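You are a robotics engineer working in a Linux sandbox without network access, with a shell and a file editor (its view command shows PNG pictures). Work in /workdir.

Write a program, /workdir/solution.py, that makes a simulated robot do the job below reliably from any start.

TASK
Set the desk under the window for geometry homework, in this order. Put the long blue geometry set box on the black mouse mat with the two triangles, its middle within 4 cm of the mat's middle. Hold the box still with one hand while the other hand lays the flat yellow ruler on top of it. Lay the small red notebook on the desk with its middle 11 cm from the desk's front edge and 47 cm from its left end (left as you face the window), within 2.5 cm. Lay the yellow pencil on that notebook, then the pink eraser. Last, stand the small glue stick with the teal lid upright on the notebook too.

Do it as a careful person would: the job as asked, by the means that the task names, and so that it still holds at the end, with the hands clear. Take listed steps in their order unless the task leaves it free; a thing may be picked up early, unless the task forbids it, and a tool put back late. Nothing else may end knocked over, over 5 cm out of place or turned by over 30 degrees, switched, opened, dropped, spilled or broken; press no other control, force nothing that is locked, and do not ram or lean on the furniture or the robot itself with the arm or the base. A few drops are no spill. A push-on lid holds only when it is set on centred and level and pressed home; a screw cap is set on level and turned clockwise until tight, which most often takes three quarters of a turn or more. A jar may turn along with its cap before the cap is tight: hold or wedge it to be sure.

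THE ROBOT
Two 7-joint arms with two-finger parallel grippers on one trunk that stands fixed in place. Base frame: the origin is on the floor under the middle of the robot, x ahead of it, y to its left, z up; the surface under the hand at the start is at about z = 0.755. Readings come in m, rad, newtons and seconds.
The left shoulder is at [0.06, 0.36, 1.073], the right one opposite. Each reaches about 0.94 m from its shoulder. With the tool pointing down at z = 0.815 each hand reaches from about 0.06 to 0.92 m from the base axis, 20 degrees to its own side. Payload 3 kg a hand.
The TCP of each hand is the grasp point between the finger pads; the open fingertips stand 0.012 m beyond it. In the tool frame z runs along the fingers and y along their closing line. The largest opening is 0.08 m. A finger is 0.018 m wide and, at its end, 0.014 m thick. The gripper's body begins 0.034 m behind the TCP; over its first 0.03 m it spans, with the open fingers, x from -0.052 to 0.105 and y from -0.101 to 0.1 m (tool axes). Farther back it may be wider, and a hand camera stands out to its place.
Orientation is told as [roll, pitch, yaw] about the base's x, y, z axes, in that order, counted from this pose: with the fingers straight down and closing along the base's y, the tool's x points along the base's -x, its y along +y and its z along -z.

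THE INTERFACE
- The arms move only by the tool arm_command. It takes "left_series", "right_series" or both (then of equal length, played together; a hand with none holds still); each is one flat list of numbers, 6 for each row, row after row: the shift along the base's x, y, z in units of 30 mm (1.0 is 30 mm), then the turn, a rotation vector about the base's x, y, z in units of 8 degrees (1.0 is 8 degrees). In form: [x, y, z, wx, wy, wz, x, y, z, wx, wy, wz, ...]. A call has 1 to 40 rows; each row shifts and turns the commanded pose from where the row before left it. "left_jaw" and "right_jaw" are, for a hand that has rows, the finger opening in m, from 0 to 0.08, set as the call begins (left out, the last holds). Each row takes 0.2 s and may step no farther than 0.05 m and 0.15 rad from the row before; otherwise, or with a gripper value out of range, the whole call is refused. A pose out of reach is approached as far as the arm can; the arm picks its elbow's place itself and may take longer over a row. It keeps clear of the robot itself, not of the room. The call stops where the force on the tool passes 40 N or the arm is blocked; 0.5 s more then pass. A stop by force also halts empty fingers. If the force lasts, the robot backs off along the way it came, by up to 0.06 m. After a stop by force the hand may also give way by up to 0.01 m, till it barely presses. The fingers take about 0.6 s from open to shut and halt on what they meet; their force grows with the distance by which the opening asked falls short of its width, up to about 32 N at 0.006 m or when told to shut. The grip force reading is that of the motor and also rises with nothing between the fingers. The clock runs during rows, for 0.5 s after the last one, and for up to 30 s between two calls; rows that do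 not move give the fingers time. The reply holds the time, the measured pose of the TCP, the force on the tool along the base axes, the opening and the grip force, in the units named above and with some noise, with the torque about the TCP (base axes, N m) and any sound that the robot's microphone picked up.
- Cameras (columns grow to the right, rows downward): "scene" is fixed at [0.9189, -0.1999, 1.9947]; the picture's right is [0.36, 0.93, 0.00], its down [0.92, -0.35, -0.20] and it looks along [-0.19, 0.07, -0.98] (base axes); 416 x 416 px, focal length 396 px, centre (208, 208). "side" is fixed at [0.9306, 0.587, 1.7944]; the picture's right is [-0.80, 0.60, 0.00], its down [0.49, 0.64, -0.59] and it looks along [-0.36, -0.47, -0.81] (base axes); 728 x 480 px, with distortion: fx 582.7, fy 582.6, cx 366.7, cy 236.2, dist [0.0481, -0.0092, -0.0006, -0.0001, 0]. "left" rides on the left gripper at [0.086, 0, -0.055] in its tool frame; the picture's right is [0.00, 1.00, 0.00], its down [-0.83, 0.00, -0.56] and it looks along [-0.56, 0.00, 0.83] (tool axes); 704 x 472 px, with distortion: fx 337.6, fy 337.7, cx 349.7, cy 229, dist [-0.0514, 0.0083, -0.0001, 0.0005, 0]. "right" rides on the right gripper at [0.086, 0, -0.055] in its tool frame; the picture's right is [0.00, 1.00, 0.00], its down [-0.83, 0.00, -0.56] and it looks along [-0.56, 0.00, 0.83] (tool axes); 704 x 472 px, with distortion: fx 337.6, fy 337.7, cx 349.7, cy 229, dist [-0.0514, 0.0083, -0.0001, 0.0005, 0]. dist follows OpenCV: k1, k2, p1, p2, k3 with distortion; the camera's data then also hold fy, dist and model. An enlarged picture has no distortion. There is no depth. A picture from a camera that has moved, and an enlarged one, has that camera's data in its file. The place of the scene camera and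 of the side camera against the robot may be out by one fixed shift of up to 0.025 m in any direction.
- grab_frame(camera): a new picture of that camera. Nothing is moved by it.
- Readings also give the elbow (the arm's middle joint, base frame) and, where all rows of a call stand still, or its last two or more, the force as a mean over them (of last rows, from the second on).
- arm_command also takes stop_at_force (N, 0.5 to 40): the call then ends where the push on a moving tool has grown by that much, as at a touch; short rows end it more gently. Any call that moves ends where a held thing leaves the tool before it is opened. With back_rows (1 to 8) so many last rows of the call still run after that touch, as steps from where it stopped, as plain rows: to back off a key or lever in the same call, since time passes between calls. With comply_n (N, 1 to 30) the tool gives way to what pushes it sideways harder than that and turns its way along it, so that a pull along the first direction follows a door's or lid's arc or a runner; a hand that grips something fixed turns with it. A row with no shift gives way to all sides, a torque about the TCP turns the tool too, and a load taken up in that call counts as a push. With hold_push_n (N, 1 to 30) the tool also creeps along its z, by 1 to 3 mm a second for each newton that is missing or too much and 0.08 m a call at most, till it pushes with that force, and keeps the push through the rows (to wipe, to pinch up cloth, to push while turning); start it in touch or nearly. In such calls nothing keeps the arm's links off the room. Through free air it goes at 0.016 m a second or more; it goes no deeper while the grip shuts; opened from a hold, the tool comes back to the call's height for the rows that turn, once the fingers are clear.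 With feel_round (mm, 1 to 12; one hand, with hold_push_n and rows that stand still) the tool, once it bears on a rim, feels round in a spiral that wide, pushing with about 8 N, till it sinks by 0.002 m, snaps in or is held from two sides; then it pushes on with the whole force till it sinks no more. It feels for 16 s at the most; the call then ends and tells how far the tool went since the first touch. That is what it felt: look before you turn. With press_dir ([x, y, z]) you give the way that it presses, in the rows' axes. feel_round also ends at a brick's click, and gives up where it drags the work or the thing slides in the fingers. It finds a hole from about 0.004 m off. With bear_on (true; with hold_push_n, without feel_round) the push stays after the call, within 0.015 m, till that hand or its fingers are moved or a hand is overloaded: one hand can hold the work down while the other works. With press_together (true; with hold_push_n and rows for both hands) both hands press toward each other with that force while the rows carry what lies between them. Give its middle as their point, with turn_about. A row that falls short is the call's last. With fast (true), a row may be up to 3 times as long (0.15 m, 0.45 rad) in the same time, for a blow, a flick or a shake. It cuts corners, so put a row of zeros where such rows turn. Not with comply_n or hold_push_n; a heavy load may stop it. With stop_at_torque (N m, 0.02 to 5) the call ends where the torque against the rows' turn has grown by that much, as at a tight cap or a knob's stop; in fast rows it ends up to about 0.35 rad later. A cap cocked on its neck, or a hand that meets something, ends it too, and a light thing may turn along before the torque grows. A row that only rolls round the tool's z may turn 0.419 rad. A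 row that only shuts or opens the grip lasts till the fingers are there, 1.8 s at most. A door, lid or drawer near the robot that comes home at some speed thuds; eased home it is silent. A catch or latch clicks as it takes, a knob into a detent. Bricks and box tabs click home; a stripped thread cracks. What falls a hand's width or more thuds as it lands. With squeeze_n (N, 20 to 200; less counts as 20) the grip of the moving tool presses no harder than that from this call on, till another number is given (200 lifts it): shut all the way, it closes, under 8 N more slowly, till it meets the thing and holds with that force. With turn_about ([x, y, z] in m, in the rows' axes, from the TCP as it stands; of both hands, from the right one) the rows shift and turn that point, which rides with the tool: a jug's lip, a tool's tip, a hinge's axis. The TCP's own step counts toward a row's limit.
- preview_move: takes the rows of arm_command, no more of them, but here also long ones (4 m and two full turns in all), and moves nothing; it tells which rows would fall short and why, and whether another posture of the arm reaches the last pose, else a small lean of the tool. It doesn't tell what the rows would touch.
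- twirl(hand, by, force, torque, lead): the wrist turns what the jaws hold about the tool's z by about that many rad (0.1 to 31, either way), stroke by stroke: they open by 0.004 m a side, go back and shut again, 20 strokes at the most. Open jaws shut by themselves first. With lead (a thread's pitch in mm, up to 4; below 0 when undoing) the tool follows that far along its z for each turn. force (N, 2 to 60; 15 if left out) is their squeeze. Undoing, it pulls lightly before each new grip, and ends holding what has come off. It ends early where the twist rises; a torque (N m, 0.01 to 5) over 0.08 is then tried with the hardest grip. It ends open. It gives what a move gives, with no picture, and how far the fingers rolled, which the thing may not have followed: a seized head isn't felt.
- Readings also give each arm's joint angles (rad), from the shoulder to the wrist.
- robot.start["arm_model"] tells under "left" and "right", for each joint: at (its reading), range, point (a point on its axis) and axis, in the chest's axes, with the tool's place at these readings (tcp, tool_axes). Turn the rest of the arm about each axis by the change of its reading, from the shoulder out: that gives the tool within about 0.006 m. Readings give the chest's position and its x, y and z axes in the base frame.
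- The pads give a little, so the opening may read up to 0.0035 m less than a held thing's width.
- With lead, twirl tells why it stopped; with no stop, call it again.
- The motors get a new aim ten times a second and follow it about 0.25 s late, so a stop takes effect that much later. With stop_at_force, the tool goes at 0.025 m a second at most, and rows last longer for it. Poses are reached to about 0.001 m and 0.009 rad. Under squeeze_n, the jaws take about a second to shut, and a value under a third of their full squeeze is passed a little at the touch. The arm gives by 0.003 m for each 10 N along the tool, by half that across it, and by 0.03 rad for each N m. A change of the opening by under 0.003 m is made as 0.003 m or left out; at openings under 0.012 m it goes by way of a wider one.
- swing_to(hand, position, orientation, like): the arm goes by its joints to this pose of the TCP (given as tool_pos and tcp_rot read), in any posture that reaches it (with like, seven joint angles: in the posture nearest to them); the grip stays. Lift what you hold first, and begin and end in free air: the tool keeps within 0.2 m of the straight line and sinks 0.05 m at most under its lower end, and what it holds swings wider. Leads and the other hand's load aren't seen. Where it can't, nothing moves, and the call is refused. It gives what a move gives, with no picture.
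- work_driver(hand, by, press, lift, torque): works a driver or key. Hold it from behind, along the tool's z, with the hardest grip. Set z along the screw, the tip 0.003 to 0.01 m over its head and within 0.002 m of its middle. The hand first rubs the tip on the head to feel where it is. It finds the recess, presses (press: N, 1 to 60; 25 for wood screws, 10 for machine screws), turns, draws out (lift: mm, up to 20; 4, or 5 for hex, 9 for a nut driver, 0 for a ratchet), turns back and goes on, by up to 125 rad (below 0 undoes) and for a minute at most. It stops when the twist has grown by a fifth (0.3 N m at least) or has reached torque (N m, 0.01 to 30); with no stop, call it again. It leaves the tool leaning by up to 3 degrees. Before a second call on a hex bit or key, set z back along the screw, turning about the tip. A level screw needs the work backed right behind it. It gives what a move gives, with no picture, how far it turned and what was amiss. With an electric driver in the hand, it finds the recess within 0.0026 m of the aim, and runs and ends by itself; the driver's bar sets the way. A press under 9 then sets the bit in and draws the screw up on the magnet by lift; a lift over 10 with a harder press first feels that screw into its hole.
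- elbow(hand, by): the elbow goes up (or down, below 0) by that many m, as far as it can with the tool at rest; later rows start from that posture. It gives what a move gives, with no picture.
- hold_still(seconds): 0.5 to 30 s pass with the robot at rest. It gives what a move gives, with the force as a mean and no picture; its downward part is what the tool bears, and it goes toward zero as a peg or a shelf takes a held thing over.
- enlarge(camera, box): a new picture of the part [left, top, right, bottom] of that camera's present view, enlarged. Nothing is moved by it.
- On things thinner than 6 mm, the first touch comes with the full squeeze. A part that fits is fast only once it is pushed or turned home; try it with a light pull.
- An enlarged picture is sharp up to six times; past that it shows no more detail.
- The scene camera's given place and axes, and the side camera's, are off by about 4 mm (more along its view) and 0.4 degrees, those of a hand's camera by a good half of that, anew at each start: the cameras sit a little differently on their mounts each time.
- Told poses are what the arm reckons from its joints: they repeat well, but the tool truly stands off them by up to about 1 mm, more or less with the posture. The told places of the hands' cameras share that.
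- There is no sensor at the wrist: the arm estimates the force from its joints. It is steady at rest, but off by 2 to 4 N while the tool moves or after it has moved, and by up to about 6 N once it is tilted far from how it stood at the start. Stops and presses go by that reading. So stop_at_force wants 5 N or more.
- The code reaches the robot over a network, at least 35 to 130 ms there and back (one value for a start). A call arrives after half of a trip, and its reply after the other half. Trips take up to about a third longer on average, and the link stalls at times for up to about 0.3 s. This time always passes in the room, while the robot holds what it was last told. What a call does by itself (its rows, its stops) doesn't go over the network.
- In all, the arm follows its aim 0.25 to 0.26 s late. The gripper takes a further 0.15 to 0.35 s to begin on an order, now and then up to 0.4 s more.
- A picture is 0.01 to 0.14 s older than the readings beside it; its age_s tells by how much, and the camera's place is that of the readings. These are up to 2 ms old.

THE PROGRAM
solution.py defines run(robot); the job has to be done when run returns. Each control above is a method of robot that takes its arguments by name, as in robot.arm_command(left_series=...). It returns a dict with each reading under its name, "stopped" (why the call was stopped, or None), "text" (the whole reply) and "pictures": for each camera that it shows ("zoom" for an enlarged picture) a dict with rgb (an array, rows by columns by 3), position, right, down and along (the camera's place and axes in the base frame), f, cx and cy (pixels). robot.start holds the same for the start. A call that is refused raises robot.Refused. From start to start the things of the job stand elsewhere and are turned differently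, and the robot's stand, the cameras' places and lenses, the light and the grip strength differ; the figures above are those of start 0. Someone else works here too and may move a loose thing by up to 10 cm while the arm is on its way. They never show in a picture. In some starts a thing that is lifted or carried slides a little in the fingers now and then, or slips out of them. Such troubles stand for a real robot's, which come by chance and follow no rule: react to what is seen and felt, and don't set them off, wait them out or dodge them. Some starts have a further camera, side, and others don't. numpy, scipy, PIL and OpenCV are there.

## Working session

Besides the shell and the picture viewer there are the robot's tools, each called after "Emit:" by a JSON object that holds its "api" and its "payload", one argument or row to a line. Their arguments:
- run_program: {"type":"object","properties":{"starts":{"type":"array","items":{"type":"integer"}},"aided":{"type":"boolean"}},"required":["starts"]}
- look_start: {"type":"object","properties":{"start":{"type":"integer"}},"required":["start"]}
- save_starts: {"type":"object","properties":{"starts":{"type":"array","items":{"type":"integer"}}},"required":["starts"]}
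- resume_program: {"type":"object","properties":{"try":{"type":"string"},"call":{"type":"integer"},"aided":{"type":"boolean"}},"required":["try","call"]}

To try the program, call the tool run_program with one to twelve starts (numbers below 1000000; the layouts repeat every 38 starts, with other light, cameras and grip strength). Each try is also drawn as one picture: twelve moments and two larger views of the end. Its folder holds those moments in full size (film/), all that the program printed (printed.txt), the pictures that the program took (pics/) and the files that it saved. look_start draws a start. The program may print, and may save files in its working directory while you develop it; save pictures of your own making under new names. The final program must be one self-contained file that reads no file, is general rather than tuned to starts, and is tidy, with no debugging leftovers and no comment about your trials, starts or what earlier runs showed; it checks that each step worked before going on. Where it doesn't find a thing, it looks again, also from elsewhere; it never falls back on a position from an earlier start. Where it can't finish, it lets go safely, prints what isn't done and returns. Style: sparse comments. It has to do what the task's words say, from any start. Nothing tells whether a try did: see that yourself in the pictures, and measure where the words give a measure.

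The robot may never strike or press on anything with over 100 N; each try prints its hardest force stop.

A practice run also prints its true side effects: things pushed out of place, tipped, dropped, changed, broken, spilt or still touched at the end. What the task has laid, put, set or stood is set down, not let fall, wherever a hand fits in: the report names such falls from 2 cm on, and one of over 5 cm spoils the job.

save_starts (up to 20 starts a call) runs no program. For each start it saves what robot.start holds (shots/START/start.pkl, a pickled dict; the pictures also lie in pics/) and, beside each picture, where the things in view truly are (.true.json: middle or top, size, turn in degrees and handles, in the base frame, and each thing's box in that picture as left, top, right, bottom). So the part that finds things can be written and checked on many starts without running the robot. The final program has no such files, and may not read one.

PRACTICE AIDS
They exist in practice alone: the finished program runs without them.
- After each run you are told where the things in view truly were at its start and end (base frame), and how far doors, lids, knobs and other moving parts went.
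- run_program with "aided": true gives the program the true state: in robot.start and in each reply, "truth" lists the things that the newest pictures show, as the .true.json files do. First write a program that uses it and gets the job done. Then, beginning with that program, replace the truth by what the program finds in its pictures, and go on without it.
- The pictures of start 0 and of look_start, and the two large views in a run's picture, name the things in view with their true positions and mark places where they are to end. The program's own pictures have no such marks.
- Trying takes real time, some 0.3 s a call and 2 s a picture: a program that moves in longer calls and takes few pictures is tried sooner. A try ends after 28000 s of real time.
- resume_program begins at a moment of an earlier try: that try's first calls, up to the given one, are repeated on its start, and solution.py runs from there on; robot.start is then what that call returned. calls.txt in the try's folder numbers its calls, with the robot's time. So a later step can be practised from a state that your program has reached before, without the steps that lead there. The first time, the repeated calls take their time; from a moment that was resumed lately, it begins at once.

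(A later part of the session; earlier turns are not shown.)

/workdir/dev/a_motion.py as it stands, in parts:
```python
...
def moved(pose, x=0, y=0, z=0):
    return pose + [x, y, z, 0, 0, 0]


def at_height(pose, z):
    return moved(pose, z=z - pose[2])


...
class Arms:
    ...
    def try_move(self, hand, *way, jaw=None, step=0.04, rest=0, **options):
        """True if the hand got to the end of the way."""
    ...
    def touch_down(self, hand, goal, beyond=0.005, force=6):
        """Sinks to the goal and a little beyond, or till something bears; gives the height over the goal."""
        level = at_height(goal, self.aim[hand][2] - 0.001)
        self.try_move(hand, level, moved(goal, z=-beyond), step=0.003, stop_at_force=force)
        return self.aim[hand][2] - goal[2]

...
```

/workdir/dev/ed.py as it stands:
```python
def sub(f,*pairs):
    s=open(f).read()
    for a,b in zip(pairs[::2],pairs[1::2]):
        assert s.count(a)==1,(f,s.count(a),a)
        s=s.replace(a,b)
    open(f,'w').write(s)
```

```bash
cd /workdir/dev; sed -n 1,420p d_job.py
```

```text
# For each thing: how high over its foot it is gripped, the offsets along it, and the openings to come with.
GRIPS = {
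    "box": (0.065, (0, 0.02, -0.02, 0.04, -0.04), (0.08, 0.066)),
    "ruler": (TIP, (0.025, 0.035, 0.015, 0.045, 0.005), (0.052, 0.047, 0.042)),
    "pencil": (TIP, (0, 0.015, -0.015, 0.03, -0.03, 0.045, -0.045), (0.026, 0.021, 0.016)),
    "eraser": (TIP + 0.003, (0, 0.012, -0.012), (0.044, 0.04, 0.035)),
    "glue": (0.036, (0,), (0.056, 0.044, 0.036)),
    "fallen glue": (TIP + 0.004, (0, 0.01, -0.01), (0.046, 0.04, 0.035)),
}
# The box is a carton, so the fingers close only to just under its width.
BOX_JAW = 0.047
NOTEBOOK_PLACE = (0.11, -0.47)
# Along the notebook to the left, and across it toward the robot.
SPOTS = {"pencil": (0, 0.027), "eraser": (-0.028, -0.016), "glue": (0.036, -0.012)}
PRESSING = {"hold_push_n": 6, "stop_at_force": 20}
MOST_TRIES = 12


@dataclass
class Grip:
    """How a hand holds a thing, which faces the way of the hand unless it is held by its ends."""
    hand: str
    thing: Thing
    offset: float
    pitch: float
    opening: float
    by_ends: bool = False

    @property
    def width(self):
        return self.thing.size[0 if self.by_ends else 1]

    def pose(self, thing=None):
        thing = thing or self.thing
        return pose_at(thing.point(-self.offset), thing.z + GRIPS[thing.kind][0], thing.yaw + 90 * self.by_ends, self.pitch)

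    def points(self, pose):
        """The hand at a pose, with the thing in it."""
        load = (self.thing.sole() - self.pose()[:3]) @ tool_axes(self.pose())
        return np.vstack([hand_points(pose, self.width + 0.014), load @ tool_axes(pose).T + pose[:3]])


def turns(hand, thing, lengthwise=False):
    """The thing under each yaw at which the hand can close across it, or along it."""
    period = 15 if thing.round else 180
    low, high = np.array(YAW_RANGE[hand]) - 90 * lengthwise
    return [replace(thing, yaw=yaw) for yaw in np.arange(low + (thing.yaw - low) % period, high, period)]


def cheapest(options, room):
    """Of (cost, option) pairs the best option, where less than 12 mm of room(option) costs extra."""
    best, least = None, np.inf
    for cost, option in sorted(options, key=lambda pair: pair[0]):
        if cost >= least:
            break
        space = room(option)
        cost += 100 * max(0.012 - space, 0)
        if space > 0.002 and cost < least:
            best, least = option, cost
    return best


def hold_pose(box):
    box = box.facing(90)
    return pose_at(box.point(0.093), box.top - 0.012, box.yaw - 180, -15)


def cradle(hinge, tilt, depth, opening, roll=45):
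    """The right hand's pose with a finger that deep under the raised end of the notebook."""
    edge = hinge + SIZES["notebook"][0] * np.r_[0, heading(180 - tilt)]
    axes = tool_axes(pose_at((0, 0), 0, roll=roll))
    return np.r_[edge + axes[:, 2] * (depth - 0.012) + axes[:, 1] * opening / 2, roll, 0, 0]


class Handling:
    """Picks things up, carries, sets down and slides them."""

    def __init__(self, robot):
        self.arms = Arms(robot)
        self.scene = Scene(self.arms)
        self.things = self.scene.things
        self.loaded = None
        self.held_width = 0
        self.doubted = []
        self.balked = []

    def room(self, hand, pose, points, *ignored):
        """The least gap between these points and what stands in their way; none if the pose is out of reach."""
        if not reaches(hand, pose):
            return 0
        monitor = Thing("monitor", self.scene.corner + (0.58, -0.59), 90, 0.86, (1.2, 0.2, 0.5))
        others = self.scene.others(*ignored) + [monitor]
        return gap(points, [other for other in others if other.top > points[:, 2].min() + 0.001])

    def plan_grip(self, hand, thing, usable=bool, ignored=()):
        _, offsets, openings = GRIPS[thing.kind]
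        # On the box, a fingertip has to find the top beside the thing.
        openings = openings[-1:] if thing.z > DESK_Z + 0.06 else openings
        grips = [Grip(hand, *choice) for choice in product(turns(hand, thing), offsets, (0, -10, 10), openings)]
        if thing.name == "eraser":
            grips += [Grip(hand, turned, 0, pitch, 0.078, True) for turned, pitch in product(turns(hand, thing, True), (0, -10, 10))]

        def cost(grip):
            pose = grip.pose()
            balks = sum(np.linalg.norm(pose[:2] - met[:2]) < 0.008 and abs(wrap(pose[5] - met[5], 180)) < 20 for met in self.balked)
            bend = abs(grip.pitch) / 20 + abs(pose[5] + 80 * SIDE[hand]) / 400
            return 0.05 * offsets.index(grip.offset) + bend + 0.9 * grip.by_ends + balks

        def room(grip):
            space = self.room(hand, grip.pose(), hand_points(grip.pose(), grip.opening), *ignored)
            return space if space > 0 and usable(grip) else 0

        return cheapest([(cost(grip), grip) for grip in grips], room)

    def plan_place(self, grip, goals):
        options = [(cost + abs(grip.pose(turned)[5] + 90 * SIDE[grip.hand]) / 400, turned)
                   for cost, goal in goals for turned in turns(grip.hand, goal, grip.by_ends)]
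        return cheapest(options, lambda goal: self.room(grip.hand, grip.pose(goal), grip.points(grip.pose(goal)), goal.name))

    def last_look(self, hand, thing):
        """How far the thing under the hand lies from where it was seen, along and across it."""
        first, _ = self.arms.look(hand).fit(thing, in_sight=0.3)
        second, quality = self.arms.look(hand).fit(first, in_sight=0.3)
        along, across = thing.local(second.xy)
        if quality > 0.2 and abs(along) < 0.02 and abs(across) < 0.009 and abs(thing.local(first.xy)[1] - across) < 0.002:
            return along, across
        # Found twice at the same place from above, it is only hard to see from here.
        if any(np.linalg.norm(thing.xy - xy) < 0.004 for xy in self.doubted):
            return 0, 0
        self.doubted.append(thing.xy)
        raise Mishap(f"the {thing.name} may have moved")

    def pick(self, grip):
        arms, hand, thing = self.arms, grip.hand, grip.thing
        arms.park(OTHER[hand])
        arms.travel(hand, at_height(grip.pose(), thing.top + 0.04), jaw=grip.opening)
        along, across = self.last_look(hand, thing)
        grip.thing = replace(thing, xy=thing.point(along * (thing.round or grip.by_ends), across))
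        flat = GRIPS[thing.kind][0] == TIP
        if arms.touch_down(hand, grip.pose(), 0.005 * flat) > (0.005 if flat else 0.008):
            self.balked.append(grip.pose())
            raise Mishap(f"a finger met something beside the {thing.name}")
        self.clasp(hand, thing.name, grip.width)
        self.loaded = hand

    def clasp(self, hand, name, width):
        jaw = BOX_JAW if name == "box" else 0
        reading = self.arms.jaws(hand, jaw)
        if not max(jaw + 0.001, width / 2) < reading < width + 0.005:
            raise Mishap(f"the {name} wasn't gripped")
        return reading

    def check_load(self, hand, name):
        if self.arms.width(hand) < self.held_width - 0.0017 or "left the tool" in str(self.arms.reply["stopped"]):
            self.loaded = None
            self.things[name] = replace(self.things[name], xy=self.arms.aim[hand][:2].copy())
            raise Mishap(f"the {name} slipped out")

    def move_loaded(self, hand, name, *way, **options):
        self.held_width = self.arms.width(hand)
        arrived = self.arms.try_move(hand, *way, **options)
        self.check_load(hand, name)
        if not arrived:
            raise Mishap(f"the {name} couldn't be carried on")

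    def carry(self, grip, goal, rise):
        """Carries a thing to over the goal on the lowest clear way."""
        hand, name = grip.hand, grip.thing.name
        here, lane, others = self.arms.aim[hand], self.scene.corner[0] + 0.1, self.scene.others(name)
        detours = ([], [(goal[0], here[1])], [(lane, here[1]), (lane, goal[1])])
        lowest = max(here[2], goal[2] + rise, grip.pose()[2] + 0.025)
        for z, detour in product(np.arange(lowest, 0.99, 0.01), detours):
            way = [at_height(here, z), *(np.r_[xy, z, goal[3:]] for xy in detour), at_height(goal, z)]
            if all(spare_reach(hand, pose) > -0.004 and gap(grip.points(pose), others) > 0.012
                   for pose in between(way, 0.015, 8)):
                return self.move_loaded(hand, name, *way, step=0.015 if grip.thing.round else 0.03)
        raise Mishap(f"there is no clear way for the {name}")

    def check_before_edge(self, grip, goal, rise):
        """Halts the glue stick short of the notebook to see that it hasn't sunk in the fingers."""
        way = np.linspace([*grip.thing.xy, DESK_Z], [*goal.xy, DESK_Z], 60)
        short = way[self.things["notebook"].distance(way) > 0.018]
        if not len(short):
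            return
        self.carry(grip, grip.pose(replace(goal, xy=short[-1, :2])), rise)
        view, hand = self.arms.look(grip.hand), self.arms.aim[grip.hand]
        flank = np.r_[hand[:2] - 0.012 * heading(hand[5]), hand[2]]
        if view.shows("teal", np.linspace(flank + (0, 0, 0.006), flank - (0, 0, 0.012), 9)).max() > 0.5:
            self.things["glue"] = replace(grip.thing, xy=hand[:2].copy())
            raise Mishap("the glue has sunk in the fingers")

    def set_down(self, grip, goal, rise):
        arms, hand, pose = self.arms, grip.hand, grip.pose(goal)
        self.carry(grip, pose, rise)
        if arms.touch_down(hand, pose) > 0.004:
            self.check_load(hand, goal.name)
            arms.touch_down(hand, pose, force=8)
        self.check_load(hand, goal.name)
        self.things[goal.name] = goal
        self.release(hand)

    def release(self, hand):
        self.arms.jaws(hand, max(self.arms.width(hand) + 0.016, 0.02))
        self.loaded = None
        self.arms.shift(hand, *-0.055 * tool_axes(self.arms.aim[hand])[:, 2], step=0.02)

    def transfer(self, hands, thing, goals, rise):
        """Takes a thing to the best of (cost, goal) pairs; False if none of the hands has room for it."""
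        for hand in hands:
            grip = self.plan_grip(hand, thing, lambda grip: self.plan_place(grip, goals))
            if grip:
                goal = self.plan_place(grip, goals)
                self.pick(grip)
                if thing.kind == "glue" and goal.z > thing.z:
                    self.check_before_edge(grip, goal, rise)
                self.set_down(grip, goal, rise)
                return True
        return False

    def drag(self, hand, thing, goal):
        """Slides a flat thing to the goal under two fingertips; False if they have no room."""
        arms, goal = self.arms, goal.facing(thing.yaw)
        acrosses = (0, 0.02, -0.02, 0.04, -0.04) if thing.name == "notebook" else (0,)
        options = []
        alongs = ((0.02, 0.04), (-0.02, 0.04), (0.04, 0.02), (-0.04, 0.02))
        for turned, (along, opening), across in product(turns(hand, thing, True), alongs, acrosses):
            way = [pose_at(end.point(along, across), thing.top + TIP, end.facing(turned.yaw).yaw + 90) for end in (thing, goal)]
            options.append((abs(way[1][5]) / 200 + 10 * np.linalg.norm(way[1][:2] - goal.xy - (0, 0.02)), (way, opening)))
        plan = cheapest(options, lambda plan: min(self.room(hand, pose, hand_points(pose, plan[1]), thing.name) for pose in plan[0]))
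        if not plan:
            return False
        way, opening = plan
        arms.park(OTHER[hand])
        arms.travel(hand, moved(way[0], z=0.04), jaw=opening)
        height = arms.touch_down(hand, way[0])
        if not -0.004 < height < 0.009:
            raise Mishap(f"the {thing.name} wasn't under the fingers")
        arms.move(hand, *[moved(pose, z=height) for pose in (way[0], way[0], way[1])], step=0.005, **PRESSING)
        self.things[thing.name] = goal
        arms.shift(hand, z=0.04)
        return True

    def let_go(self):
        """Sets down what is carried, opens the hands and draws them clear."""
        arms = self.arms
        if self.loaded:
            arms.touch_down(self.loaded, at_height(arms.aim[self.loaded], DESK_Z + TIP))
            self.loaded = None
        for hand in ("right", "left"):
            if arms.aim[hand][2] < TRAVEL_Z - 0.005:
                arms.jaws(hand, max(arms.width(hand) + 0.016, 0.02))
                back = moved(arms.aim[hand], *-0.04 * tool_axes(arms.aim[hand])[:, 2])
                arms.try_move(hand, back, drawn_in(hand, at_height(back, max(back[2], TRAVEL_Z))), step=0.02)


class Job(Handling):
    """The steps of the job. Each gives True when it has laid its thing, and False when it has only prepared for that."""

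    def __init__(self, robot):
        super().__init__(robot)
        self.laid = set()
        self.passed = set()
        self.tries = dict.fromkeys(STEPS, 0)

    def hands(self, name):
        return STEPS[name][0], OTHER[STEPS[name][0]]

    def notebook_goal(self):
        return Thing("notebook", self.scene.corner + NOTEBOOK_PLACE, 90, DESK_Z, SIZES["notebook"])

    def free_places(self, thing, yaw):
        """(cost, goal) pairs on the bare front part of the desk, best with room for a hand all round."""
        corner, places = self.scene.corner, []
        taken = self.scene.others(thing.name) + [self.notebook_goal()] + [goal for _, goal in self.box_goals()[:1]]
        wanted = np.array([0.11 if max(thing.size[2], other.size[2]) > 0.04 else 0.035 for other in taken])
        for xy in corner + grid((0.05, 0.25), (-0.86, -0.38), step=0.02):
            goal = replace(thing, xy=xy, yaw=yaw, z=DESK_Z)
            gaps = np.array([gap(goal.sole(), [other]) for other in taken])
            reach = spare_reach(self.hands(thing.name)[0], pose_at(xy, DESK_Z + TIP))
            if gaps.min() > 0.018 and goal.area()[0, 0] > corner[0] + 0.005 and reach > 0.03:
                places.append((5 * np.linalg.norm(xy - thing.xy) + 25 * np.maximum(wanted - gaps, 0).sum(), goal))
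        return sorted(places, key=lambda pair: pair[0])

    def set_aside(self, thing):
        """Carries a thing to a free place, or else slides it there; True if either could be done."""
        self.laid.discard(thing.name)
        hands = self.hands(thing.name)
        if self.transfer(hands, thing, self.free_places(thing, 90)[:40], 0.025):
            return True
        others = [other for other in self.scene.others(thing.name) if other.top > thing.z + 0.001]
        least = min(gap(thing.sole(), others), 0.005) - 0.001
        for _, goal in self.free_places(thing, thing.yaw) if thing.name in ("ruler", "pencil") else ():
            if all(gap(replace(thing, xy=xy).sole(), others) > least for xy in np.linspace(thing.xy, goal.xy, 12)):
                if any(self.drag(hand, thing, goal) for hand in hands):
                    return True
        return False

    def make_room(self, thing):
        """Frees a thing that can't be gripped where it is, by moving it or a neighbour."""
        neighbours = sorted((other for other in self.scene.others(thing.name) if other.name in GRIPS),
                            key=lambda other: gap(thing.sole(), [other]))
        if not self.set_aside(thing):
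            if not any(self.move_away(other.name) for other in neighbours[:2]):
                raise Mishap(f"there is no room to move the {thing.name}")
            self.move_away(thing.name)
        return False

    def move_away(self, name):
        return self.set_aside(self.scene.find(STEPS[name][0], name))

    def box_goals(self):
        mat = self.things["mat"]
        goals = [(abs(yaw - 90) / 100 + 15 * back, Thing("box", mat.xy - (back, 0), yaw, mat.top, SIZES["box"]))
                 for yaw, back in product(range(80, 135, 5), (0, 0.008, 0.016, 0.024))]
        return sorted([pair for pair in goals if self.suits_both_hands(pair[1], 0.007)], key=lambda pair: pair[0])

    def put_box(self, box):
        goals = self.box_goals()
        if not goals:
            raise Mishap("the hands don't both reach the mat")
        for thing in self.scene.named("ruler", "pencil", "eraser", "glue"):
            if thing.name not in self.laid and self.hems_in(goals[0][1], thing) and self.move_away(thing.name):
                return False
        return self.transfer(["right"], box, goals, 0.03) or self.make_room(box)

    def hems_in(self, box, thing):
        """Whether the box, once it is there, would leave no room to grip the thing."""
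        if gap(thing.sole(), [box]) > 0.12:
            return False
        return not self.plan_grip(STEPS[thing.name][0], thing,
                                  lambda grip: gap(hand_points(grip.pose(), grip.opening), [box]) > 0.008, ignored=["box"])

    def suits_both_hands(self, box, margin=0):
        box = box.facing(90)
        hold, lay = hold_pose(box), pose_at(box.point(-0.05), box.top + 0.06, box.yaw)
        room = self.room("left", hold, hand_points(hold, 0.08), "box")
        return min(spare_reach("left", hold), spare_reach("right", lay), room) > margin

    def lay_ruler(self, ruler):
        arms, box = self.arms, self.things["box"].facing(90)
        grip = self.plan_grip("right", ruler)
        if not grip:
            return self.make_room(ruler)
        self.pick(grip)
        goal = replace(ruler, xy=box.point(min(-0.025, grip.offset - 0.04)), yaw=box.yaw, z=box.top)
        self.carry(grip, grip.pose(replace(goal, xy=box.xy + (-0.16, -0.14), z=DESK_Z)), 0.04)
        hold = hold_pose(box)
        back = -tool_axes(hold)[:, 2]
        arms.travel("left", moved(hold, *0.05 * back), jaw=0.08)
        arms.move("left", hold, step=0.003, stop_at_force=8)
        self.clasp("left", "box", box.size[1])
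        self.set_down(grip, goal, 0.05)
        arms.shift("right", x=-0.1, y=-0.15)
        self.release("left")
        return True

    def lay_notebook(self, notebook):
        goal = self.notebook_goal()
        if notebook.tilt:
            self.pull_flat(notebook)
            return False
        if notebook.z < DESK_Z + 0.02:
            return self.drag("left", notebook, goal) or self.slide_without_glue()
        for thing in self.scene.named(*SPOTS):
            if gap(thing.sole(), [goal]) < 0.01 and self.move_away(thing.name):
                return False
        # It is too wide for the jaws, so it is slid over the edge of the pile and taken by its faces.
        pile = self.things["pile"].facing(0, 90)
        ledge = replace(notebook, xy=pile.point(-0.045, -pile.size[1] / 2) + (0, 0.028), yaw=90)
        if np.linalg.norm(notebook.xy - ledge.xy) > 0.009 or abs(wrap(notebook.yaw - 90, 180)) > 5:
            if not self.drag("left", notebook, ledge):
                raise Mishap("there is no room to slide the notebook")
            return False
        self.scoop(notebook)
        self.lower_notebook(goal)
        return True

    def pull_flat(self, notebook):
        """Draws the notebook away from the pile that it leans on."""
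        arms, start = self.arms, pose_at(notebook.point(-0.02), notebook.top + TIP)
        arms.travel("left", moved(start, z=0.04), jaw=0.012)
        arms.touch_down("left", start, 0.03)
        arms.try_move("left", moved(arms.aim["left"], *-0.075 * heading(notebook.yaw)), step=0.003, **PRESSING)
        self.things["notebook"] = replace(notebook, xy=notebook.point(-0.06))
        arms.shift("left", z=0.06)

    def slide_without_glue(self):
        if not self.move_away("glue"):
            raise Mishap("there is no room to slide the notebook")
        return False

    def scoop(self, notebook):
        arms = self.arms
        hinge = np.r_[notebook.facing(90).point(-notebook.size[0] / 2) + (0, notebook.size[0]), notebook.z]
        under = moved(cradle(hinge, 0, 0.024, 0.075), z=-0.004)
        arms.park("left")
        arms.travel("right", moved(under, y=-0.04), jaw=0.075, step=0.03)
        arms.move("right", under, step=0.005, stop_at_force=8)
        arms.move("right", *(cradle(hinge, tilt, 0.026, 0.075) for tilt in range(0, 46, 3)), step=0.01)
        arms.move("right", cradle(hinge, 45, 0.026, 0.013), step=0.003, jaw=0)
        self.clasp("right", "notebook", notebook.size[2])
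        self.loaded = "right"

    def lower_notebook(self, goal):
        arms, length = self.arms, goal.size[0]
        # Its lower end creeps to the left while the upper one is let down.
        over = cradle(np.r_[goal.xy + (0, length / 2 - 0.024), DESK_Z], 45, 0.026, 0.013)
        raised = moved(arms.aim["right"], z=0.02)
        self.move_loaded("right", "notebook", raised, at_height(over, raised[2]), moved(over, z=0.025), step=0.02)
        height = over[2] + arms.touch_down("right", over, 0.012) - DESK_Z
        self.check_load("right", "notebook")
        run = height - goal.size[2] * np.sqrt(0.125)
        hinge = np.r_[over[:2] + (0, 2 * run - height), DESK_Z]
        depth = length + 0.012 - run * np.sqrt(2)
        self.loaded = None
        self.things["notebook"] = goal
        arms.move("right", cradle(hinge, 38, depth, 0.06), jaw=0.06, step=0.004, rest=2)
        arms.move("right", *(cradle(hinge + (0, 0.004, 0), tilt, 0.023, 0.08, roll)
```

```bash
cd /workdir/dev; sed -n 420,530p d_job.py; cat c_scene.py
```

```text
        arms.move("right", *(cradle(hinge + (0, 0.004, 0), tilt, 0.023, 0.08, roll)
                             for tilt, roll in ((30, 45), (22, 45), (16, 42), (12, 38))), jaw=0.08, step=0.005)
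        arms.shift("right", y=-0.028, step=0.004)
        arms.shift("right", y=-0.01, z=0.06, step=0.02)

    def stand_up(self, glue):
        """Stands the fallen glue stick up at the desk's front by pitching the hand through a right angle."""
        place = self.scene.corner + (0.085, -0.69)
        grip = Grip("right", replace(glue, yaw=62 + wrap(glue.yaw + 180 - 62)), 0.011, -22, 0.046)
        if self.room("right", grip.pose(), hand_points(grip.pose(), grip.opening)) < 0.005:
            goals = [(0, replace(glue, xy=place, yaw=0, z=DESK_Z))]
            if not self.transfer(self.hands("glue"), glue, goals, 0.025):
                self.make_room(glue)
            return
        self.pick(grip)
        self.carry(grip, grip.pose(replace(grip.thing, xy=place, yaw=180, z=DESK_Z)), 0.04)
        upright = pose_at(place, DESK_Z + 0.042, 180, 68)
        self.move_loaded("right", "glue", moved(upright, z=0.035))
        self.arms.touch_down("right", upright, 0.008)
        self.check_load("right", "glue")
        self.things["glue"] = Thing("glue", place, 0, DESK_Z, SIZES["glue"])
        self.release("right")
        self.arms.move("right", pose_at(place - (0.03, 0), 0.87, 180, 45), pose_at(place, TRAVEL_Z, 180), step=0.02)

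    def put_on_notebook(self, thing):
        if thing.kind == "fallen glue":
            self.stand_up(thing)
            return False
        if thing.name != "glue" and "glue" in self.laid and self.move_away("glue"):
            return False
        notebook, best = self.things["notebook"].facing(90), np.array(SPOTS[thing.name])
        leeway = max((notebook.size[0] - thing.size[0]) / 2 - 0.008, 0)
        goals = [(20 * np.linalg.norm(spot - best), replace(thing, xy=notebook.point(*spot), yaw=notebook.yaw, z=notebook.top))
                 for spot in [best, *grid((-leeway, leeway), (-0.028, 0.028))]]
        rise = 0.04 if thing.name == "pencil" else 0.016
        return self.transfer(self.hands(thing.name), thing, goals, rise) or self.make_room(thing)

    def is_done(self, name):
        """Whether a thing was laid and was last seen in its place. A step's first check is the stricter one."""
        if name not in self.laid or name not in self.things:
            return False
        thing, strict = self.things[name], name not in self.passed and self.tries[name] < MOST_TRIES - 4
        if name == "notebook":
            off = np.linalg.norm(thing.xy - self.notebook_goal().xy)
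            return thing.z < DESK_Z + 0.002 and off < (0.008 if strict else 0.016)
        base = self.things[{"box": "mat", "ruler": "box"}.get(name, "notebook")]
        if name == "box":
            off = np.linalg.norm(thing.xy - base.xy)
            return off < 0.031 and self.suits_both_hands(thing) if strict else off < 0.036
        return thing.kind == name and abs(thing.z - base.top) < 0.004 and base.covers(thing.xy, 0.01 if strict else 0.006)

    def see_to(self, name):
        """Looks at a thing; True if its step is done, else it works at that step."""
        hand, action = STEPS[name][:2]
        try:
            thing = self.scene.find(hand, name)
            if self.is_done(name):
                self.passed.add(name)
                return True
            if self.undone()[0] == name:
                self.laid.discard(name)
                self.passed.discard(name)
                if action(self, thing):
                    self.laid.add(name)
        except Mishap as mishap:
            print(f"Trying again: {mishap}.")
            self.let_go()
        self.tries[name] += 1 if name in self.things else 4
        return False

    def undone(self):
        return [name for name in STEPS if not self.is_done(name)]

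    def do(self):
        """Works through the steps, going back to any that comes undone, and looks them all over at the end."""
        self.scene.survey()
        names = list(STEPS)
        pending = names
        while pending and self.tries[pending[0]] < MOST_TRIES:
            if self.see_to(pending[0]):
                pending = pending[1:]
            else:
                pending = names[min(map(names.index, self.undone() + pending[:1])):] + names


STEPS = {
    "box": ("right", Job.put_box, "the box on the mat"),
    "ruler": ("right", Job.lay_ruler, "the ruler on the box"),
    "notebook": ("left", Job.lay_notebook, "the notebook at its place"),
    "pencil": ("right", Job.put_on_notebook, "the pencil on the notebook"),
    "eraser": ("right", Job.put_on_notebook, "the eraser on the notebook"),
    "glue": ("left", Job.put_on_notebook, "the glue stick on the notebook"),
}


def run(robot):
    job = Job(robot)
    try:
        job.do()
        for hand in SIDE:
            job.arms.park(hand)
    except (Mishap, robot.Refused) as trouble:
        print(f"Stopped: {trouble}.")
        job.let_go()
    undone = ", ".join(STEPS[name][2] for name in job.undone())
    print(f"Not done: {undone}." if undone else "The desk is set.")


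# What each thing may lie on, other than the desk.
BASES = {
    "case": ("pile",),
    "box": ("mat",),
    "notebook": ("mat", "pile"),
    "ruler": ("mat", "box", "notebook"),
    "pencil": ("mat", "notebook"),
    "eraser": ("mat", "notebook"),
    "glue": ("mat", "notebook"),
}
# A hand, its place from the desk's front left corner, and its yaw.
VIEWPOINTS = [
    ("left", (0.15, -0.17), 0),
    ("left", (0.12, -0.53), 0),
    ("right", (0.15, -0.93), 0),
    ("right", (0.24, -0.7), 0),
    ("right", (0.25, -1.0), 90),
    ("right", (0.25, -0.7), 90),
    ("left", (0.22, -0.45), -90),
    ("left", (0.22, -0.15), -90),
]


class Scene:
    """What the hand cameras have told of the desk and of the things on it."""

    def __init__(self, arms):
        self.arms = arms
        self.things = {}
        self.corner = None

    def view(self, hand, xy, z, yaw=0):
        self.arms.park(OTHER[hand])
        self.arms.travel(hand, drawn_in(hand, pose_at(xy, z, yaw, 15)), jaw=0.08)
        return self.arms.look(hand)

    def view_desk(self, hand, place, yaw):
        return self.view(hand, self.corner + place, 1.1, yaw)

    def measure_desk(self):
        for place in ((0.44, 0.15), (0.33, 0.2), (0.58, 0.15), (0.44, 0.3)):
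            front = self.view("left", place, 1.12).desk_edge(np.arange(0.15, 0.8, 0.001), np.arange(-0.15, 0.35, 0.002), 0)
            for y in (0.42, 0.52, 0.32) if front else ():
                view = self.view("left", (front + 0.12, y), 1.1)
                left = view.desk_edge(front + np.arange(0.012, 0.06, 0.002), np.arange(0.85, 0.2, -0.001), 1)
                front_here = left and view.desk_edge(front + np.arange(-0.04, 0.04, 0.001), np.arange(left - 0.45, left, 0.002), 0)
                if front_here:
                    # The top's rounded rim shows a little short of its true edge.
                    self.corner = np.array([front_here - 0.002, left + 0.002])
                    return
        raise Mishap("the desk's corner wasn't found")

    def survey(self):
        self.measure_desk()
        best = {}
        for viewpoint in VIEWPOINTS[:3]:
            view = self.view_desk(*viewpoint)
            for name in SIZES:
                thing, quality = self.spot(view, name)
                if quality > best.get(name, 0.85):
                    self.things[name], best[name] = thing, quality
        for name in ("mat", "pile", "glue"):
            if name not in self.things:
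                self.find("left", name)

    def others(self, *names):
        return [thing for thing in self.things.values() if thing.name not in names]

    def named(self, *names):
        return [self.things[name] for name in names if name in self.things]

    def bases(self, name):
        return self.named(*BASES.get(name, ()))

    def settled(self, thing):
        """The thing at the height of what is under it."""
        floor = max([DESK_Z] + [base.top for base in self.bases(thing.name) if base.covers(thing.xy)])
        return thing if thing.tilt else replace(thing, z=floor)

    def guesses(self, view, name, area):
        """Where and how a thing may lie within an area, by a first glance at the picture."""
        flat = Thing(name, None, 0, DESK_Z, SIZES[name])
        ways = [(flat, area)] + [(replace(flat, z=base.top), base.area()) for base in self.bases(name) if base.name != "mat"]
        if name == "glue":
            ways += [(replace(thing, size=FALLEN_GLUE), part) for thing, part in ways]
        for pile in self.named("pile") if name == "notebook" else ():
            ways += [(replace(flat, z=DESK_Z + flat.size[0] / 2 * heading(tilt)[1], tilt=tilt), pile.area(0.07)) for tilt in (22, 32)]
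        for thing, part in ways:
            part = part.clip(*area)
            for guess in view.candidates(thing, part) if (part[0] < part[1]).all() else ():
                yield guess.facing(np.angle((self.things["pile"].xy - guess.xy) @ [1, 1j], deg=True)) if guess.tilt else guess

    def is_possible(self, view, thing):
        if abs(self.settled(thing).z - thing.z) > 0.005:
            return False
        for pile in self.named("pile"):
            if thing.tilt:
                return pile.covers(thing.point(0.08)) and not pile.covers(thing.xy, 0.005)
            if thing.name == "notebook" and thing.z < pile.top - 0.01:
                return gap(thing.sole() + (0, 0, 0.02), [pile]) > -0.003
            # The workbooks have yellow stripes on their covers.
            if FACES[thing.kind][0] == "yellow":
                return gap(np.linspace([*thing.xy, thing.top], view.origin, 60), [pile]) > 0
        return True

    def sighting(self, view, guess):
        """A guess fitted to the picture, and its fit as a share of what counts."""
        thing, quality = view.fit(guess)
        quality *= self.is_possible(view, thing) / FACES[thing.kind][2]
        if thing.kind == "fallen glue":
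            lid, foot = view.shows("teal", np.array([[*thing.point(end), thing.top - 0.004] for end in (0.026, -0.026)]))
            return replace(thing, yaw=thing.yaw + 180 * (foot > lid)), quality * abs(lid - foot)
        return thing, quality

    def spot(self, view, name, around=None):
        """The best sighting of a thing in a picture."""
        area = self.corner + np.array([(-0.02, -1.17), (0.45, 0)])
        if around is not None:
            area = (around + np.array([[-0.15], [0.15]])).clip(*area)
        sightings = [self.sighting(view, guess) for guess in self.guesses(view, name, area)]
        thing, quality = max(sightings, key=lambda pair: pair[1], default=(None, 0))
        return thing and view.fit(self.settled(thing))[0], quality

    def inspect(self, hand, name):
        """Looks from close by at the place where a thing was seen; True if it is there or near."""
        for yaw in (0, -60 * SIDE[hand]):
            for _ in range(3):
                last = self.things[name]
                place = np.array([min(last.xy[0] - 0.01, self.corner[0] + 0.3), last.xy[1]])
                view = self.view(hand, place, max(last.top + 0.2, 0.97), yaw)
                thing, quality = self.spot(view, name, last.xy)
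                if quality < 1:
                    break
                self.things[name] = thing
                if np.linalg.norm(thing.xy - last.xy) < 0.04:
                    self.note_neighbours(view, thing)
                    if abs(self.settled(thing).z - thing.z) < 0.002:
                        return True
        return False

    def note_neighbours(self, view, thing):
        for name in SIZES:
            last = self.things.get(name)
            if name != thing.name and (last is None or np.linalg.norm(last.xy - thing.xy) < 0.25):
                if last:
                    other, quality = self.sighting(view, last)
                    if quality > 1 and np.linalg.norm(other.xy - last.xy) < 0.008:
                        continue
                other, quality = self.spot(view, name, (last or thing).xy)
                if quality > 1.1:
                    self.things[name] = other

    def find(self, hand, name):
        if name in self.things and self.inspect(hand, name):
            return self.things[name]
        for viewpoint in sorted(VIEWPOINTS, key=lambda viewpoint: (viewpoint[2] != 0, viewpoint[0] != hand)):
            thing, quality = self.spot(self.view_desk(*viewpoint), name)
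            if quality > 0.85:
                self.things[name] = thing
                if self.inspect(hand, name):
                    return self.things[name]
        self.things.pop(name, None)
        raise Mishap(f"the {name} wasn't found")
```

```bash
cd /workdir/dev; cat b_vision.py; cat dbg.py; cat sm.sh mk.sh
```

```text
# For each thing: its colour, the size of the part at its top that has it, and the least fit that counts.
FACES = {
    "mat": ("black", SIZES["mat"], 0.38),
    "pile": ("white", (0.242, 0.238, 0.005), 0.35),
    "case": ("pale blue", (0.09, 0.076, 0.045), 0.25),
    "box": ("blue", SIZES["box"], 0.42),
    "notebook": ("red", (0.139, 0.097, 0.001), 0.48),
    "ruler": ("yellow", SIZES["ruler"], 0.58),
    "pencil": ("yellow", (0.158, 0.008, 0.005), 0.56),
    "eraser": ("pink", (0.058, 0.025, 0.012), 0.5),
    "glue": ("teal", (0.024, 0.024, 0.007), 0.6),
    "fallen glue": ("pale", (0.062, 0.022, 0.018), 0.6),
}


def ramp(values, zero, one):
    return np.clip((values - zero) / (one - zero), 0, 1)


def face_of(thing):
    size = FACES[thing.kind][1]
    return replace(thing, z=thing.top - size[2], size=size)


class View:
    """An undistorted hand camera picture with soft maps of the colours that matter."""

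    def __init__(self, picture, opening):
        self.origin = np.array(picture["position"])
        self.axes = np.array([picture["right"], picture["down"], picture["along"]])
        self.focal = picture["f"]
        self.centre = np.array([picture["cx"], picture["cy"]])
        lens = np.array([[self.focal, 0, self.centre[0]], [0, self.focal, self.centre[1]], [0, 0, 1]])
        told = lens.copy()
        told[1, 1] = picture.get("fy", self.focal)
        rgb = cv2.undistort(picture["rgb"], told, np.array(picture.get("dist", [0.0] * 5), float), None, lens)
        self.rgb = cv2.GaussianBlur(rgb.astype(np.float32) / 255, (0, 0), 0.8)
        self.free = self.free_of_fingers(opening)
        self.maps = self.colour_maps()

    def free_of_fingers(self, opening):
        free = np.ones(self.rgb.shape[:2], np.uint8)
        camera_axes = np.array([[0, 1, 0], [-0.826, 0, -0.563], [-0.563, 0, 0.826]])
        outline = np.array([(x, y, z) for x in (-0.03, 0.012) for y, z in
                            ((-0.002, 0.015), (0.017, 0.015), (-0.002, -0.014), (0.02, -0.05), (0.05, -0.03))])
        for side in (1, -1):
            points = ((outline + [0, opening / 2, 0]) * [1, side, 1] - [0.086, 0, -0.055]) @ camera_axes.T
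            pixels = points[:, :2] / points[:, 2:] * self.focal + self.centre
            cv2.fillConvexPoly(free, cv2.convexHull(pixels.astype(np.int32)), 0)
        return cv2.erode(free, np.ones((7, 7)), borderValue=0).astype(np.float32)

    def colour_maps(self):
        hue, sat, value = cv2.split(cv2.cvtColor(self.rgb, cv2.COLOR_RGB2HSV))
        red, green, blue = cv2.split(self.rgb)
        lit = ramp(value, 0.06, 0.14)

        def tint(middle, half, least):
            return ramp(np.abs(wrap(hue - middle)), half + 4, half - 4) * ramp(sat, least - 0.1, least + 0.1) * lit

        wood = (np.abs(hue - 20) < 9) & (sat > 0.5) & (value > 0.1)
        wood_hue, wood_value = (np.median(hue[wood]), np.median(value[wood])) if wood.sum() > 2000 else (18, 0.35)
        redder_than_wood = (red - green) - np.abs(green - blue) * (60 / max(wood_hue, 15) - 1)
        rosy = np.minimum(red - green, red - green - (green - blue)) / (red + 0.02)
        return {
            "blue": tint(208, 14, 0.5) * ramp(value, 0.1, 0.2),
            "pale blue": tint(207, 14, 0.28),
            "yellow": tint(47, 15, 0.38),
            "teal": tint(182, 14, 0.5),
            "red": ramp(redder_than_wood / wood_value, 0.1, 0.4) * ramp(sat, 0.35, 0.5) * ramp(value / wood_value, 0.6, 1),
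            "pink": ramp(sat, 0.5, 0.3) * ramp(rosy, 0.01, 0.07) * ramp(value / wood_value, 0.4, 1.0),
            "black": ramp(red - blue, 0.09, 0.03) * ramp(value, 0.6, 0.35),
            "white": ramp(sat, 0.4, 0.2) * ramp(value / wood_value, 0.5, 1.0),
            "pale": np.maximum(ramp(green / wood_value, 0.65, 1.0), tint(182, 14, 0.5)),
            "wood": tint(12, 18, 0.33),
        }

    def project(self, points):
        seen = (points - self.origin) @ self.axes.T
        return seen[..., :2] / np.maximum(seen[..., 2:], 1e-3) * self.focal + self.centre

    def sample(self, image, pixels):
        flat = np.clip(pixels, -9, 9999).reshape(-1, pixels.shape[-2], 2).astype(np.float32)
        return cv2.remap(image, flat, None, cv2.INTER_LINEAR).reshape(pixels.shape[:-1] + image.shape[2:])

    def shows(self, colour, points):
        return self.sample(self.maps[colour], self.project(points))

    def from_above(self, colour, xs, ys, z):
        """A colour map on a level grid, and where that grid is in sight."""
        pixels = self.project(np.stack(np.broadcast_arrays(xs[:, None], ys, z), -1))
        return self.sample(self.maps[colour], pixels), self.sample(self.free, pixels)

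    def desk_edge(self, xs, ys, axis):
        """The first place along xs (axis 0) or ys (axis 1) where the desk's wood begins, or None."""
        shown, free = self.from_above("wood", xs, ys, DESK_Z)
        profile, sight = (shown * free).sum(axis=1 - axis), free.sum(axis=1 - axis)
        profile = np.where(sight > 0.4 * free.shape[1 - axis], profile / np.maximum(sight, 1), np.nan)
        rise = np.nan_to_num(np.convolve(profile, np.repeat([1, -1], 12) / 12, "same"))
        rise[:12] = rise[-12:] = 0
        first = np.argmax(rise > 0.55)
        return (xs, ys)[axis][first + np.argmax(rise[first:first + 12])] if first else None

    def outline(self, face):
        """Points along a silhouette, their outward directions in the picture, and which of four sides they are on."""
        corners = face.corners()
        pixels = self.project(corners)
        hull = cv2.convexHull(pixels.astype(np.float32), returnPoints=False).ravel()
        points, normals = [], []
        for i, j in zip(hull, np.roll(hull, -1)):
            along = pixels[j] - pixels[i]
            length = np.linalg.norm(along)
            normal = np.array([along[1], -along[0]]) / max(length, 1e-6)
            normal *= np.sign(normal @ (pixels[i] - pixels.mean(axis=0)))
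            count = int(min(1.5 * np.sqrt(length), length / 2, 45)) + 1
            points.extend(np.linspace(corners[i], corners[j], count + 2)[1:-1])
            normals += [normal] * count
        local = face.local(np.array(points)[:, :2]) / face.size[:2]
        return np.array(points), np.array(normals), np.argmax(np.c_[local, -local], axis=1)

    def contrast(self, colour, pixels, normals, reach):
        offsets = np.array([0.35, 0.7, 1])[:, None, None] * reach * normals
        inner, outer = pixels[..., None, :, :] - offsets, pixels[..., None, :, :] + offsets
        free = (self.sample(self.free, inner) * self.sample(self.free, outer)).min(axis=-2)
        step = self.sample(self.maps[colour], inner) - self.sample(self.maps[colour], outer)
        return step.mean(axis=-2) * free, free

    def fit(self, thing, in_sight=0.7):
        """The thing shifted and turned onto its outline in the picture, and how well that fits (0 to 1)."""
        colour, face = FACES[thing.kind][0], face_of(thing)
        trials = grid(*[(-2, 2)] * 3, step=1)
        scale = self.focal / np.linalg.norm(np.r_[face.xy, face.top] - self.origin)
        step = np.clip(face.size[1] / 5, 0.003, 0.008)
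        while step > 0.0003:
            points, normals, _ = self.outline(face)
            reach = np.clip(1.5 * step * scale, 2.5, max(0.8 * face.size[1] * scale, 2.5))
            turns = trials[:, 2:] * min(step / (0.4 * face.size[0]), 0.2)
            flat = (points[:, :2] - face.xy) @ [1, 1j] * np.exp(1j * turns)
            xy = np.stack([flat.real, flat.imag], -1) + face.xy + trials[:, None, :2] * step
            pixels = self.project(np.dstack([xy, np.broadcast_to(points[:, 2], flat.shape)]))
            contrast, free = self.contrast(colour, pixels, normals, reach)
            best = np.argmax((contrast + 0.3 * (1 - free)).mean(axis=1) - 1e-4 * np.abs(trials).sum(axis=1))
            face = replace(face, xy=face.xy + trials[best, :2] * step, yaw=face.yaw + np.degrees(turns[best, 0]))
            step *= 0.65
        points, normals, sides = self.outline(face)
        reach = np.clip(min(0.005, 0.7 * face.size[1]) * scale, 3, 9)
        contrast, free = self.contrast(colour, self.project(points), normals, reach)
        quality = 0.0
        if free.mean() >= in_sight:
            by_side = np.bincount(sides, contrast) / np.maximum(np.bincount(sides, free), 1e-6)
            quality = 0.7 * contrast.sum() / free.sum() + 0.3 * by_side[np.bincount(sides, free) > 1.5].min()
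        return replace(thing, xy=face.xy, yaw=face.yaw), quality

    def candidates(self, thing, area, count=4):
        """Places within area (lowest x and y, highest x and y) where the thing's colour has the rim of its top."""
        colour, face = FACES[thing.kind][0], face_of(thing)
        cell = float(np.clip(face.size[1] / 12, 0.002, 0.005))
        radius = int((np.hypot(*face.size[:2]) / 2 + 4 * cell) / cell)
        xs, ys = (np.arange(low - radius * cell, high + radius * cell, cell) for low, high in area.T)
        shown, free = self.from_above(colour, xs, ys, face.top)
        shown = (shown - 0.5) * free
        spots = np.dstack(np.mgrid[-radius:radius + 1, -radius:radius + 1]) * cell
        yaws = np.arange(0, 180, np.clip(np.degrees(5 * cell / face.size[0]), 3, 30))
        scores = []
        for yaw in yaws:
            out = (np.abs(replace(face, xy=np.zeros(2), yaw=yaw).local(spots)) - np.array(face.size[:2]) / 2).max(axis=-1)
            inner, outer = (out < 0) & (out > -3 * cell), (out > 0) & (out < 3 * cell)
            scores.append(cv2.filter2D(shown, -1, inner / inner.sum() - outer / outer.sum()))
        score = np.max(scores, axis=0) * np.outer(xs == xs.clip(*area[:, 0]), ys == ys.clip(*area[:, 1]))
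        found = []
        while len(found) < count and score.max() > 0.15:
            i, j = np.unravel_index(score.argmax(), score.shape)
            found.append(replace(thing, xy=np.array([xs[i], ys[j]]), yaw=yaws[np.argmax([s[i, j] for s in scores])]))
            score[np.hypot(xs[:, None] - xs[i], ys - ys[j]) < 0.02 + face.size[0] / 3] = 0
        return found


import builtins, pickle, sys, time, traceback
np.set_printoptions(suppress=True, linewidth=200)
_LOG = open('log.txt', 'w'); _DATA = []; _T = {}; _J = []
_NAMES = {'box': 'geometry set box', 'mat': 'mouse mat', 'ruler': 'ruler', 'notebook': 'notebook', 'pencil': 'pencil', 'eraser': 'big pink eraser', 'glue': 'glue stick', 'case': 'earphone case', 'pile': 'workbook'}
def _log(*a): builtins.print('%6.1f' % (_J[0].arms.reply['clock'] if _J else 0), *a, file=_LOG, flush=True)
def print(*a): _log('!!', *a); builtins.print(*a)
def _stack(): return [f.name for f in traceback.extract_stack() if not f.name.startswith(('_', '<'))]
def _truth(truth):
    for n, m in _NAMES.items():
        c = [t for t in truth or [] if t['name'] == m]
        if c:
            t = max(c, key=lambda t: t['centre'][2])
            if n in _T and (np.linalg.norm(np.subtract(t['centre'], _T[n]['centre'])) > .003 or abs(t['tilt'] - _T[n]['tilt']) > 2):
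                _log('   truth', n, _T[n]['centre'], '->', t['centre'], 'yaw', t['yaw'], 'tilt', t['tilt'])
            _T[n] = t
_STEP = ['survey']
def _look(self, hand):
    r = self.robot.grab_frame(camera=hand); p = dict(r['pictures'][hand]); _truth(r.get('truth'))
    p['png'] = cv2.imencode('.png', p.pop('rgb'))[1]; st = _stack()
    tag = 'near_' + _STEP[0] if 'pick' in st else 'look_' + _STEP[0] if 'inspect' in st else 'held' if 'check_before_edge' in st else 's0' if 'measure_desk' in st else 's1'
    _log('pic', len(_DATA), tag, hand)
    _DATA.append(dict(tag=tag, cam=hand, pic=p, truth=r.get('truth'), w=self.width(hand), poses={h: self.pose(h) for h in SIDE}))
    return View(r['pictures'][hand], self.width(hand))
Arms.look = _look
def _wrapm(cls, name, after=None, before=None):
    old = getattr(cls, name)
    def _new(self, *a, **k):
        if before: before(self, *a, **k)
        r = old(self, *a, **k)
        if after: after(self, r, *a, **k)
        return r
    setattr(cls, name, _new)
def _moved(self, ok, hand, *way, **k):
    st = [s for s in _stack() if s not in ('move', 'try_move', 'shift')][-2:]; r = self.reply
    extra = '' if ok else ' STOP ' + str(r['stopped'])[:110] + ' err ' + str(np.round(self.pose(hand) - way[-1], 3).tolist())
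    odd = [l for l in r['text'].split('\n') if l and not l.startswith(('left_', 'right_', 'chest', 'clock', 'left j', 'right j', 'stopped in'))]
    if odd: extra += ' ODD ' + str(odd)[:300]
    if ok and np.linalg.norm((self.pose(hand) - way[-1])[:3]) > .0025: extra += ' DRIFT ' + str(np.round(self.pose(hand) - way[-1], 4).tolist())
    extra = extra.replace('the force on the tool changed by as much as was asked', 'touch').replace('stopped in ', '')
    _log('  ', '/'.join(st), hand, np.round(self.pose(hand), 4)[:3].tolist(), np.round(self.pose(hand)[3:]).tolist(), 'F', r[hand + '_wrist_force'], 'w', r[hand + '_width'], r[hand + '_finger_force'], extra)
_wrapm(Arms, 'try_move', _moved)
def _desc(t):
    if t is None: return 'None'
    s = f'{t.kind} {np.round(t.xy, 3).tolist()} {t.yaw:.0f} z{t.z:.3f}' + f' tilt{t.tilt}' * bool(t.tilt)
    if t.name in _T:
        u = _T[t.name]; s += f" err {np.round((t.xy - u['centre'][:2]) * 1e3).tolist()} dz {(t.z - u['foot_top_z'][0]) * 1e3:.0f}"
    return s
_wrapm(Scene, 'spot', lambda s, r, v, n, *a: r[1] > .5 and _log('     spot', _desc(r[0]), 'q %.2f' % (r[1] * FACES[r[0].kind][2]), 'x%.2f' % r[1]))
_wrapm(Scene, 'measure_desk', lambda s, r: _log('corner', s.corner))
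_wrapm(Job, 'see_to', lambda s, r, n: r and _log('== done', n), lambda s, n: (_STEP.__setitem__(0, n), _log('== step', n, s.tries[n])))
for _n in ('set_aside', 'make_room'): _wrapm(Job, _n, None, lambda s, t, _n=_n: _log('!! ' + _n, t.name))
_wrapm(Job, 'plan_grip', lambda s, g, h, t, *a, **k: _log('grip', g and (round(g.thing.yaw), g.offset, g.pitch, g.opening, round(float(s.room(h, g.pose(), hand_points(g.pose(), g.opening), t.name)), 3))))
_wrapm(View, 'fit', lambda s, r, t, **k: k and _log('     near', _desc(r[0]), 'q %.2f' % r[1], 'shift', np.round(t.local(r[0].xy) * 1e3, 1)))
_wrapm(Job, '__init__', lambda s, r, robot: _J.append(s))
#SAB
_run = run
def run(robot):
    try: _run(robot)
    except Exception: print(traceback.format_exc()[-900:])
    finally: pickle.dump(_DATA, open('data.pkl', 'wb'))
#!/bin/bash
# short view of logs
for d in /workdir/runs/$1*; do echo "#### $(basename $d)"; grep -n "!!\|ODD\|DRIFT\|STOP" $d/log.txt | grep -v "touch_down.*touch;" | cut -c1-${2:-260}; done
#!/bin/bash
cd /workdir/dev
if [ "$1" = final ]; then cat a_motion.py b_vision.py c_scene.py d_job.py > ../solution.py; else cat a_motion.py b_vision.py c_scene.py d_job.py dbg.py $1 > ../solution.py; fi
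python -c "import ast;ast.parse(open('/workdir/solution.py').read())"; wc -l ../solution.py
```

```bash
cd /workdir/dev; cat > /tmp/e.py <<'EOF'
from ed import sub
sub('a_motion.py', '''        level = at_height(goal, self.aim[hand][2] - 0.001)
        self.try_move(hand, level, moved(goal, z=-beyond), step=0.003, stop_at_force=force)
''', '''        start = self.aim[hand][2] - 0.001
        heights = np.arange(goal[2] - beyond, min(goal[2] + 0.004, start), 0.0015)[::-1]
        self.try_move(hand, *(at_height(goal, z) for z in (start, *heights)), step=0.003, stop_at_force=force)
''')
EOF
cp /tmp/e.py ./e_tmp.py; python e_tmp.py; rm e_tmp.py; ./mk.sh
```

```text
1157 ../solution.py
```

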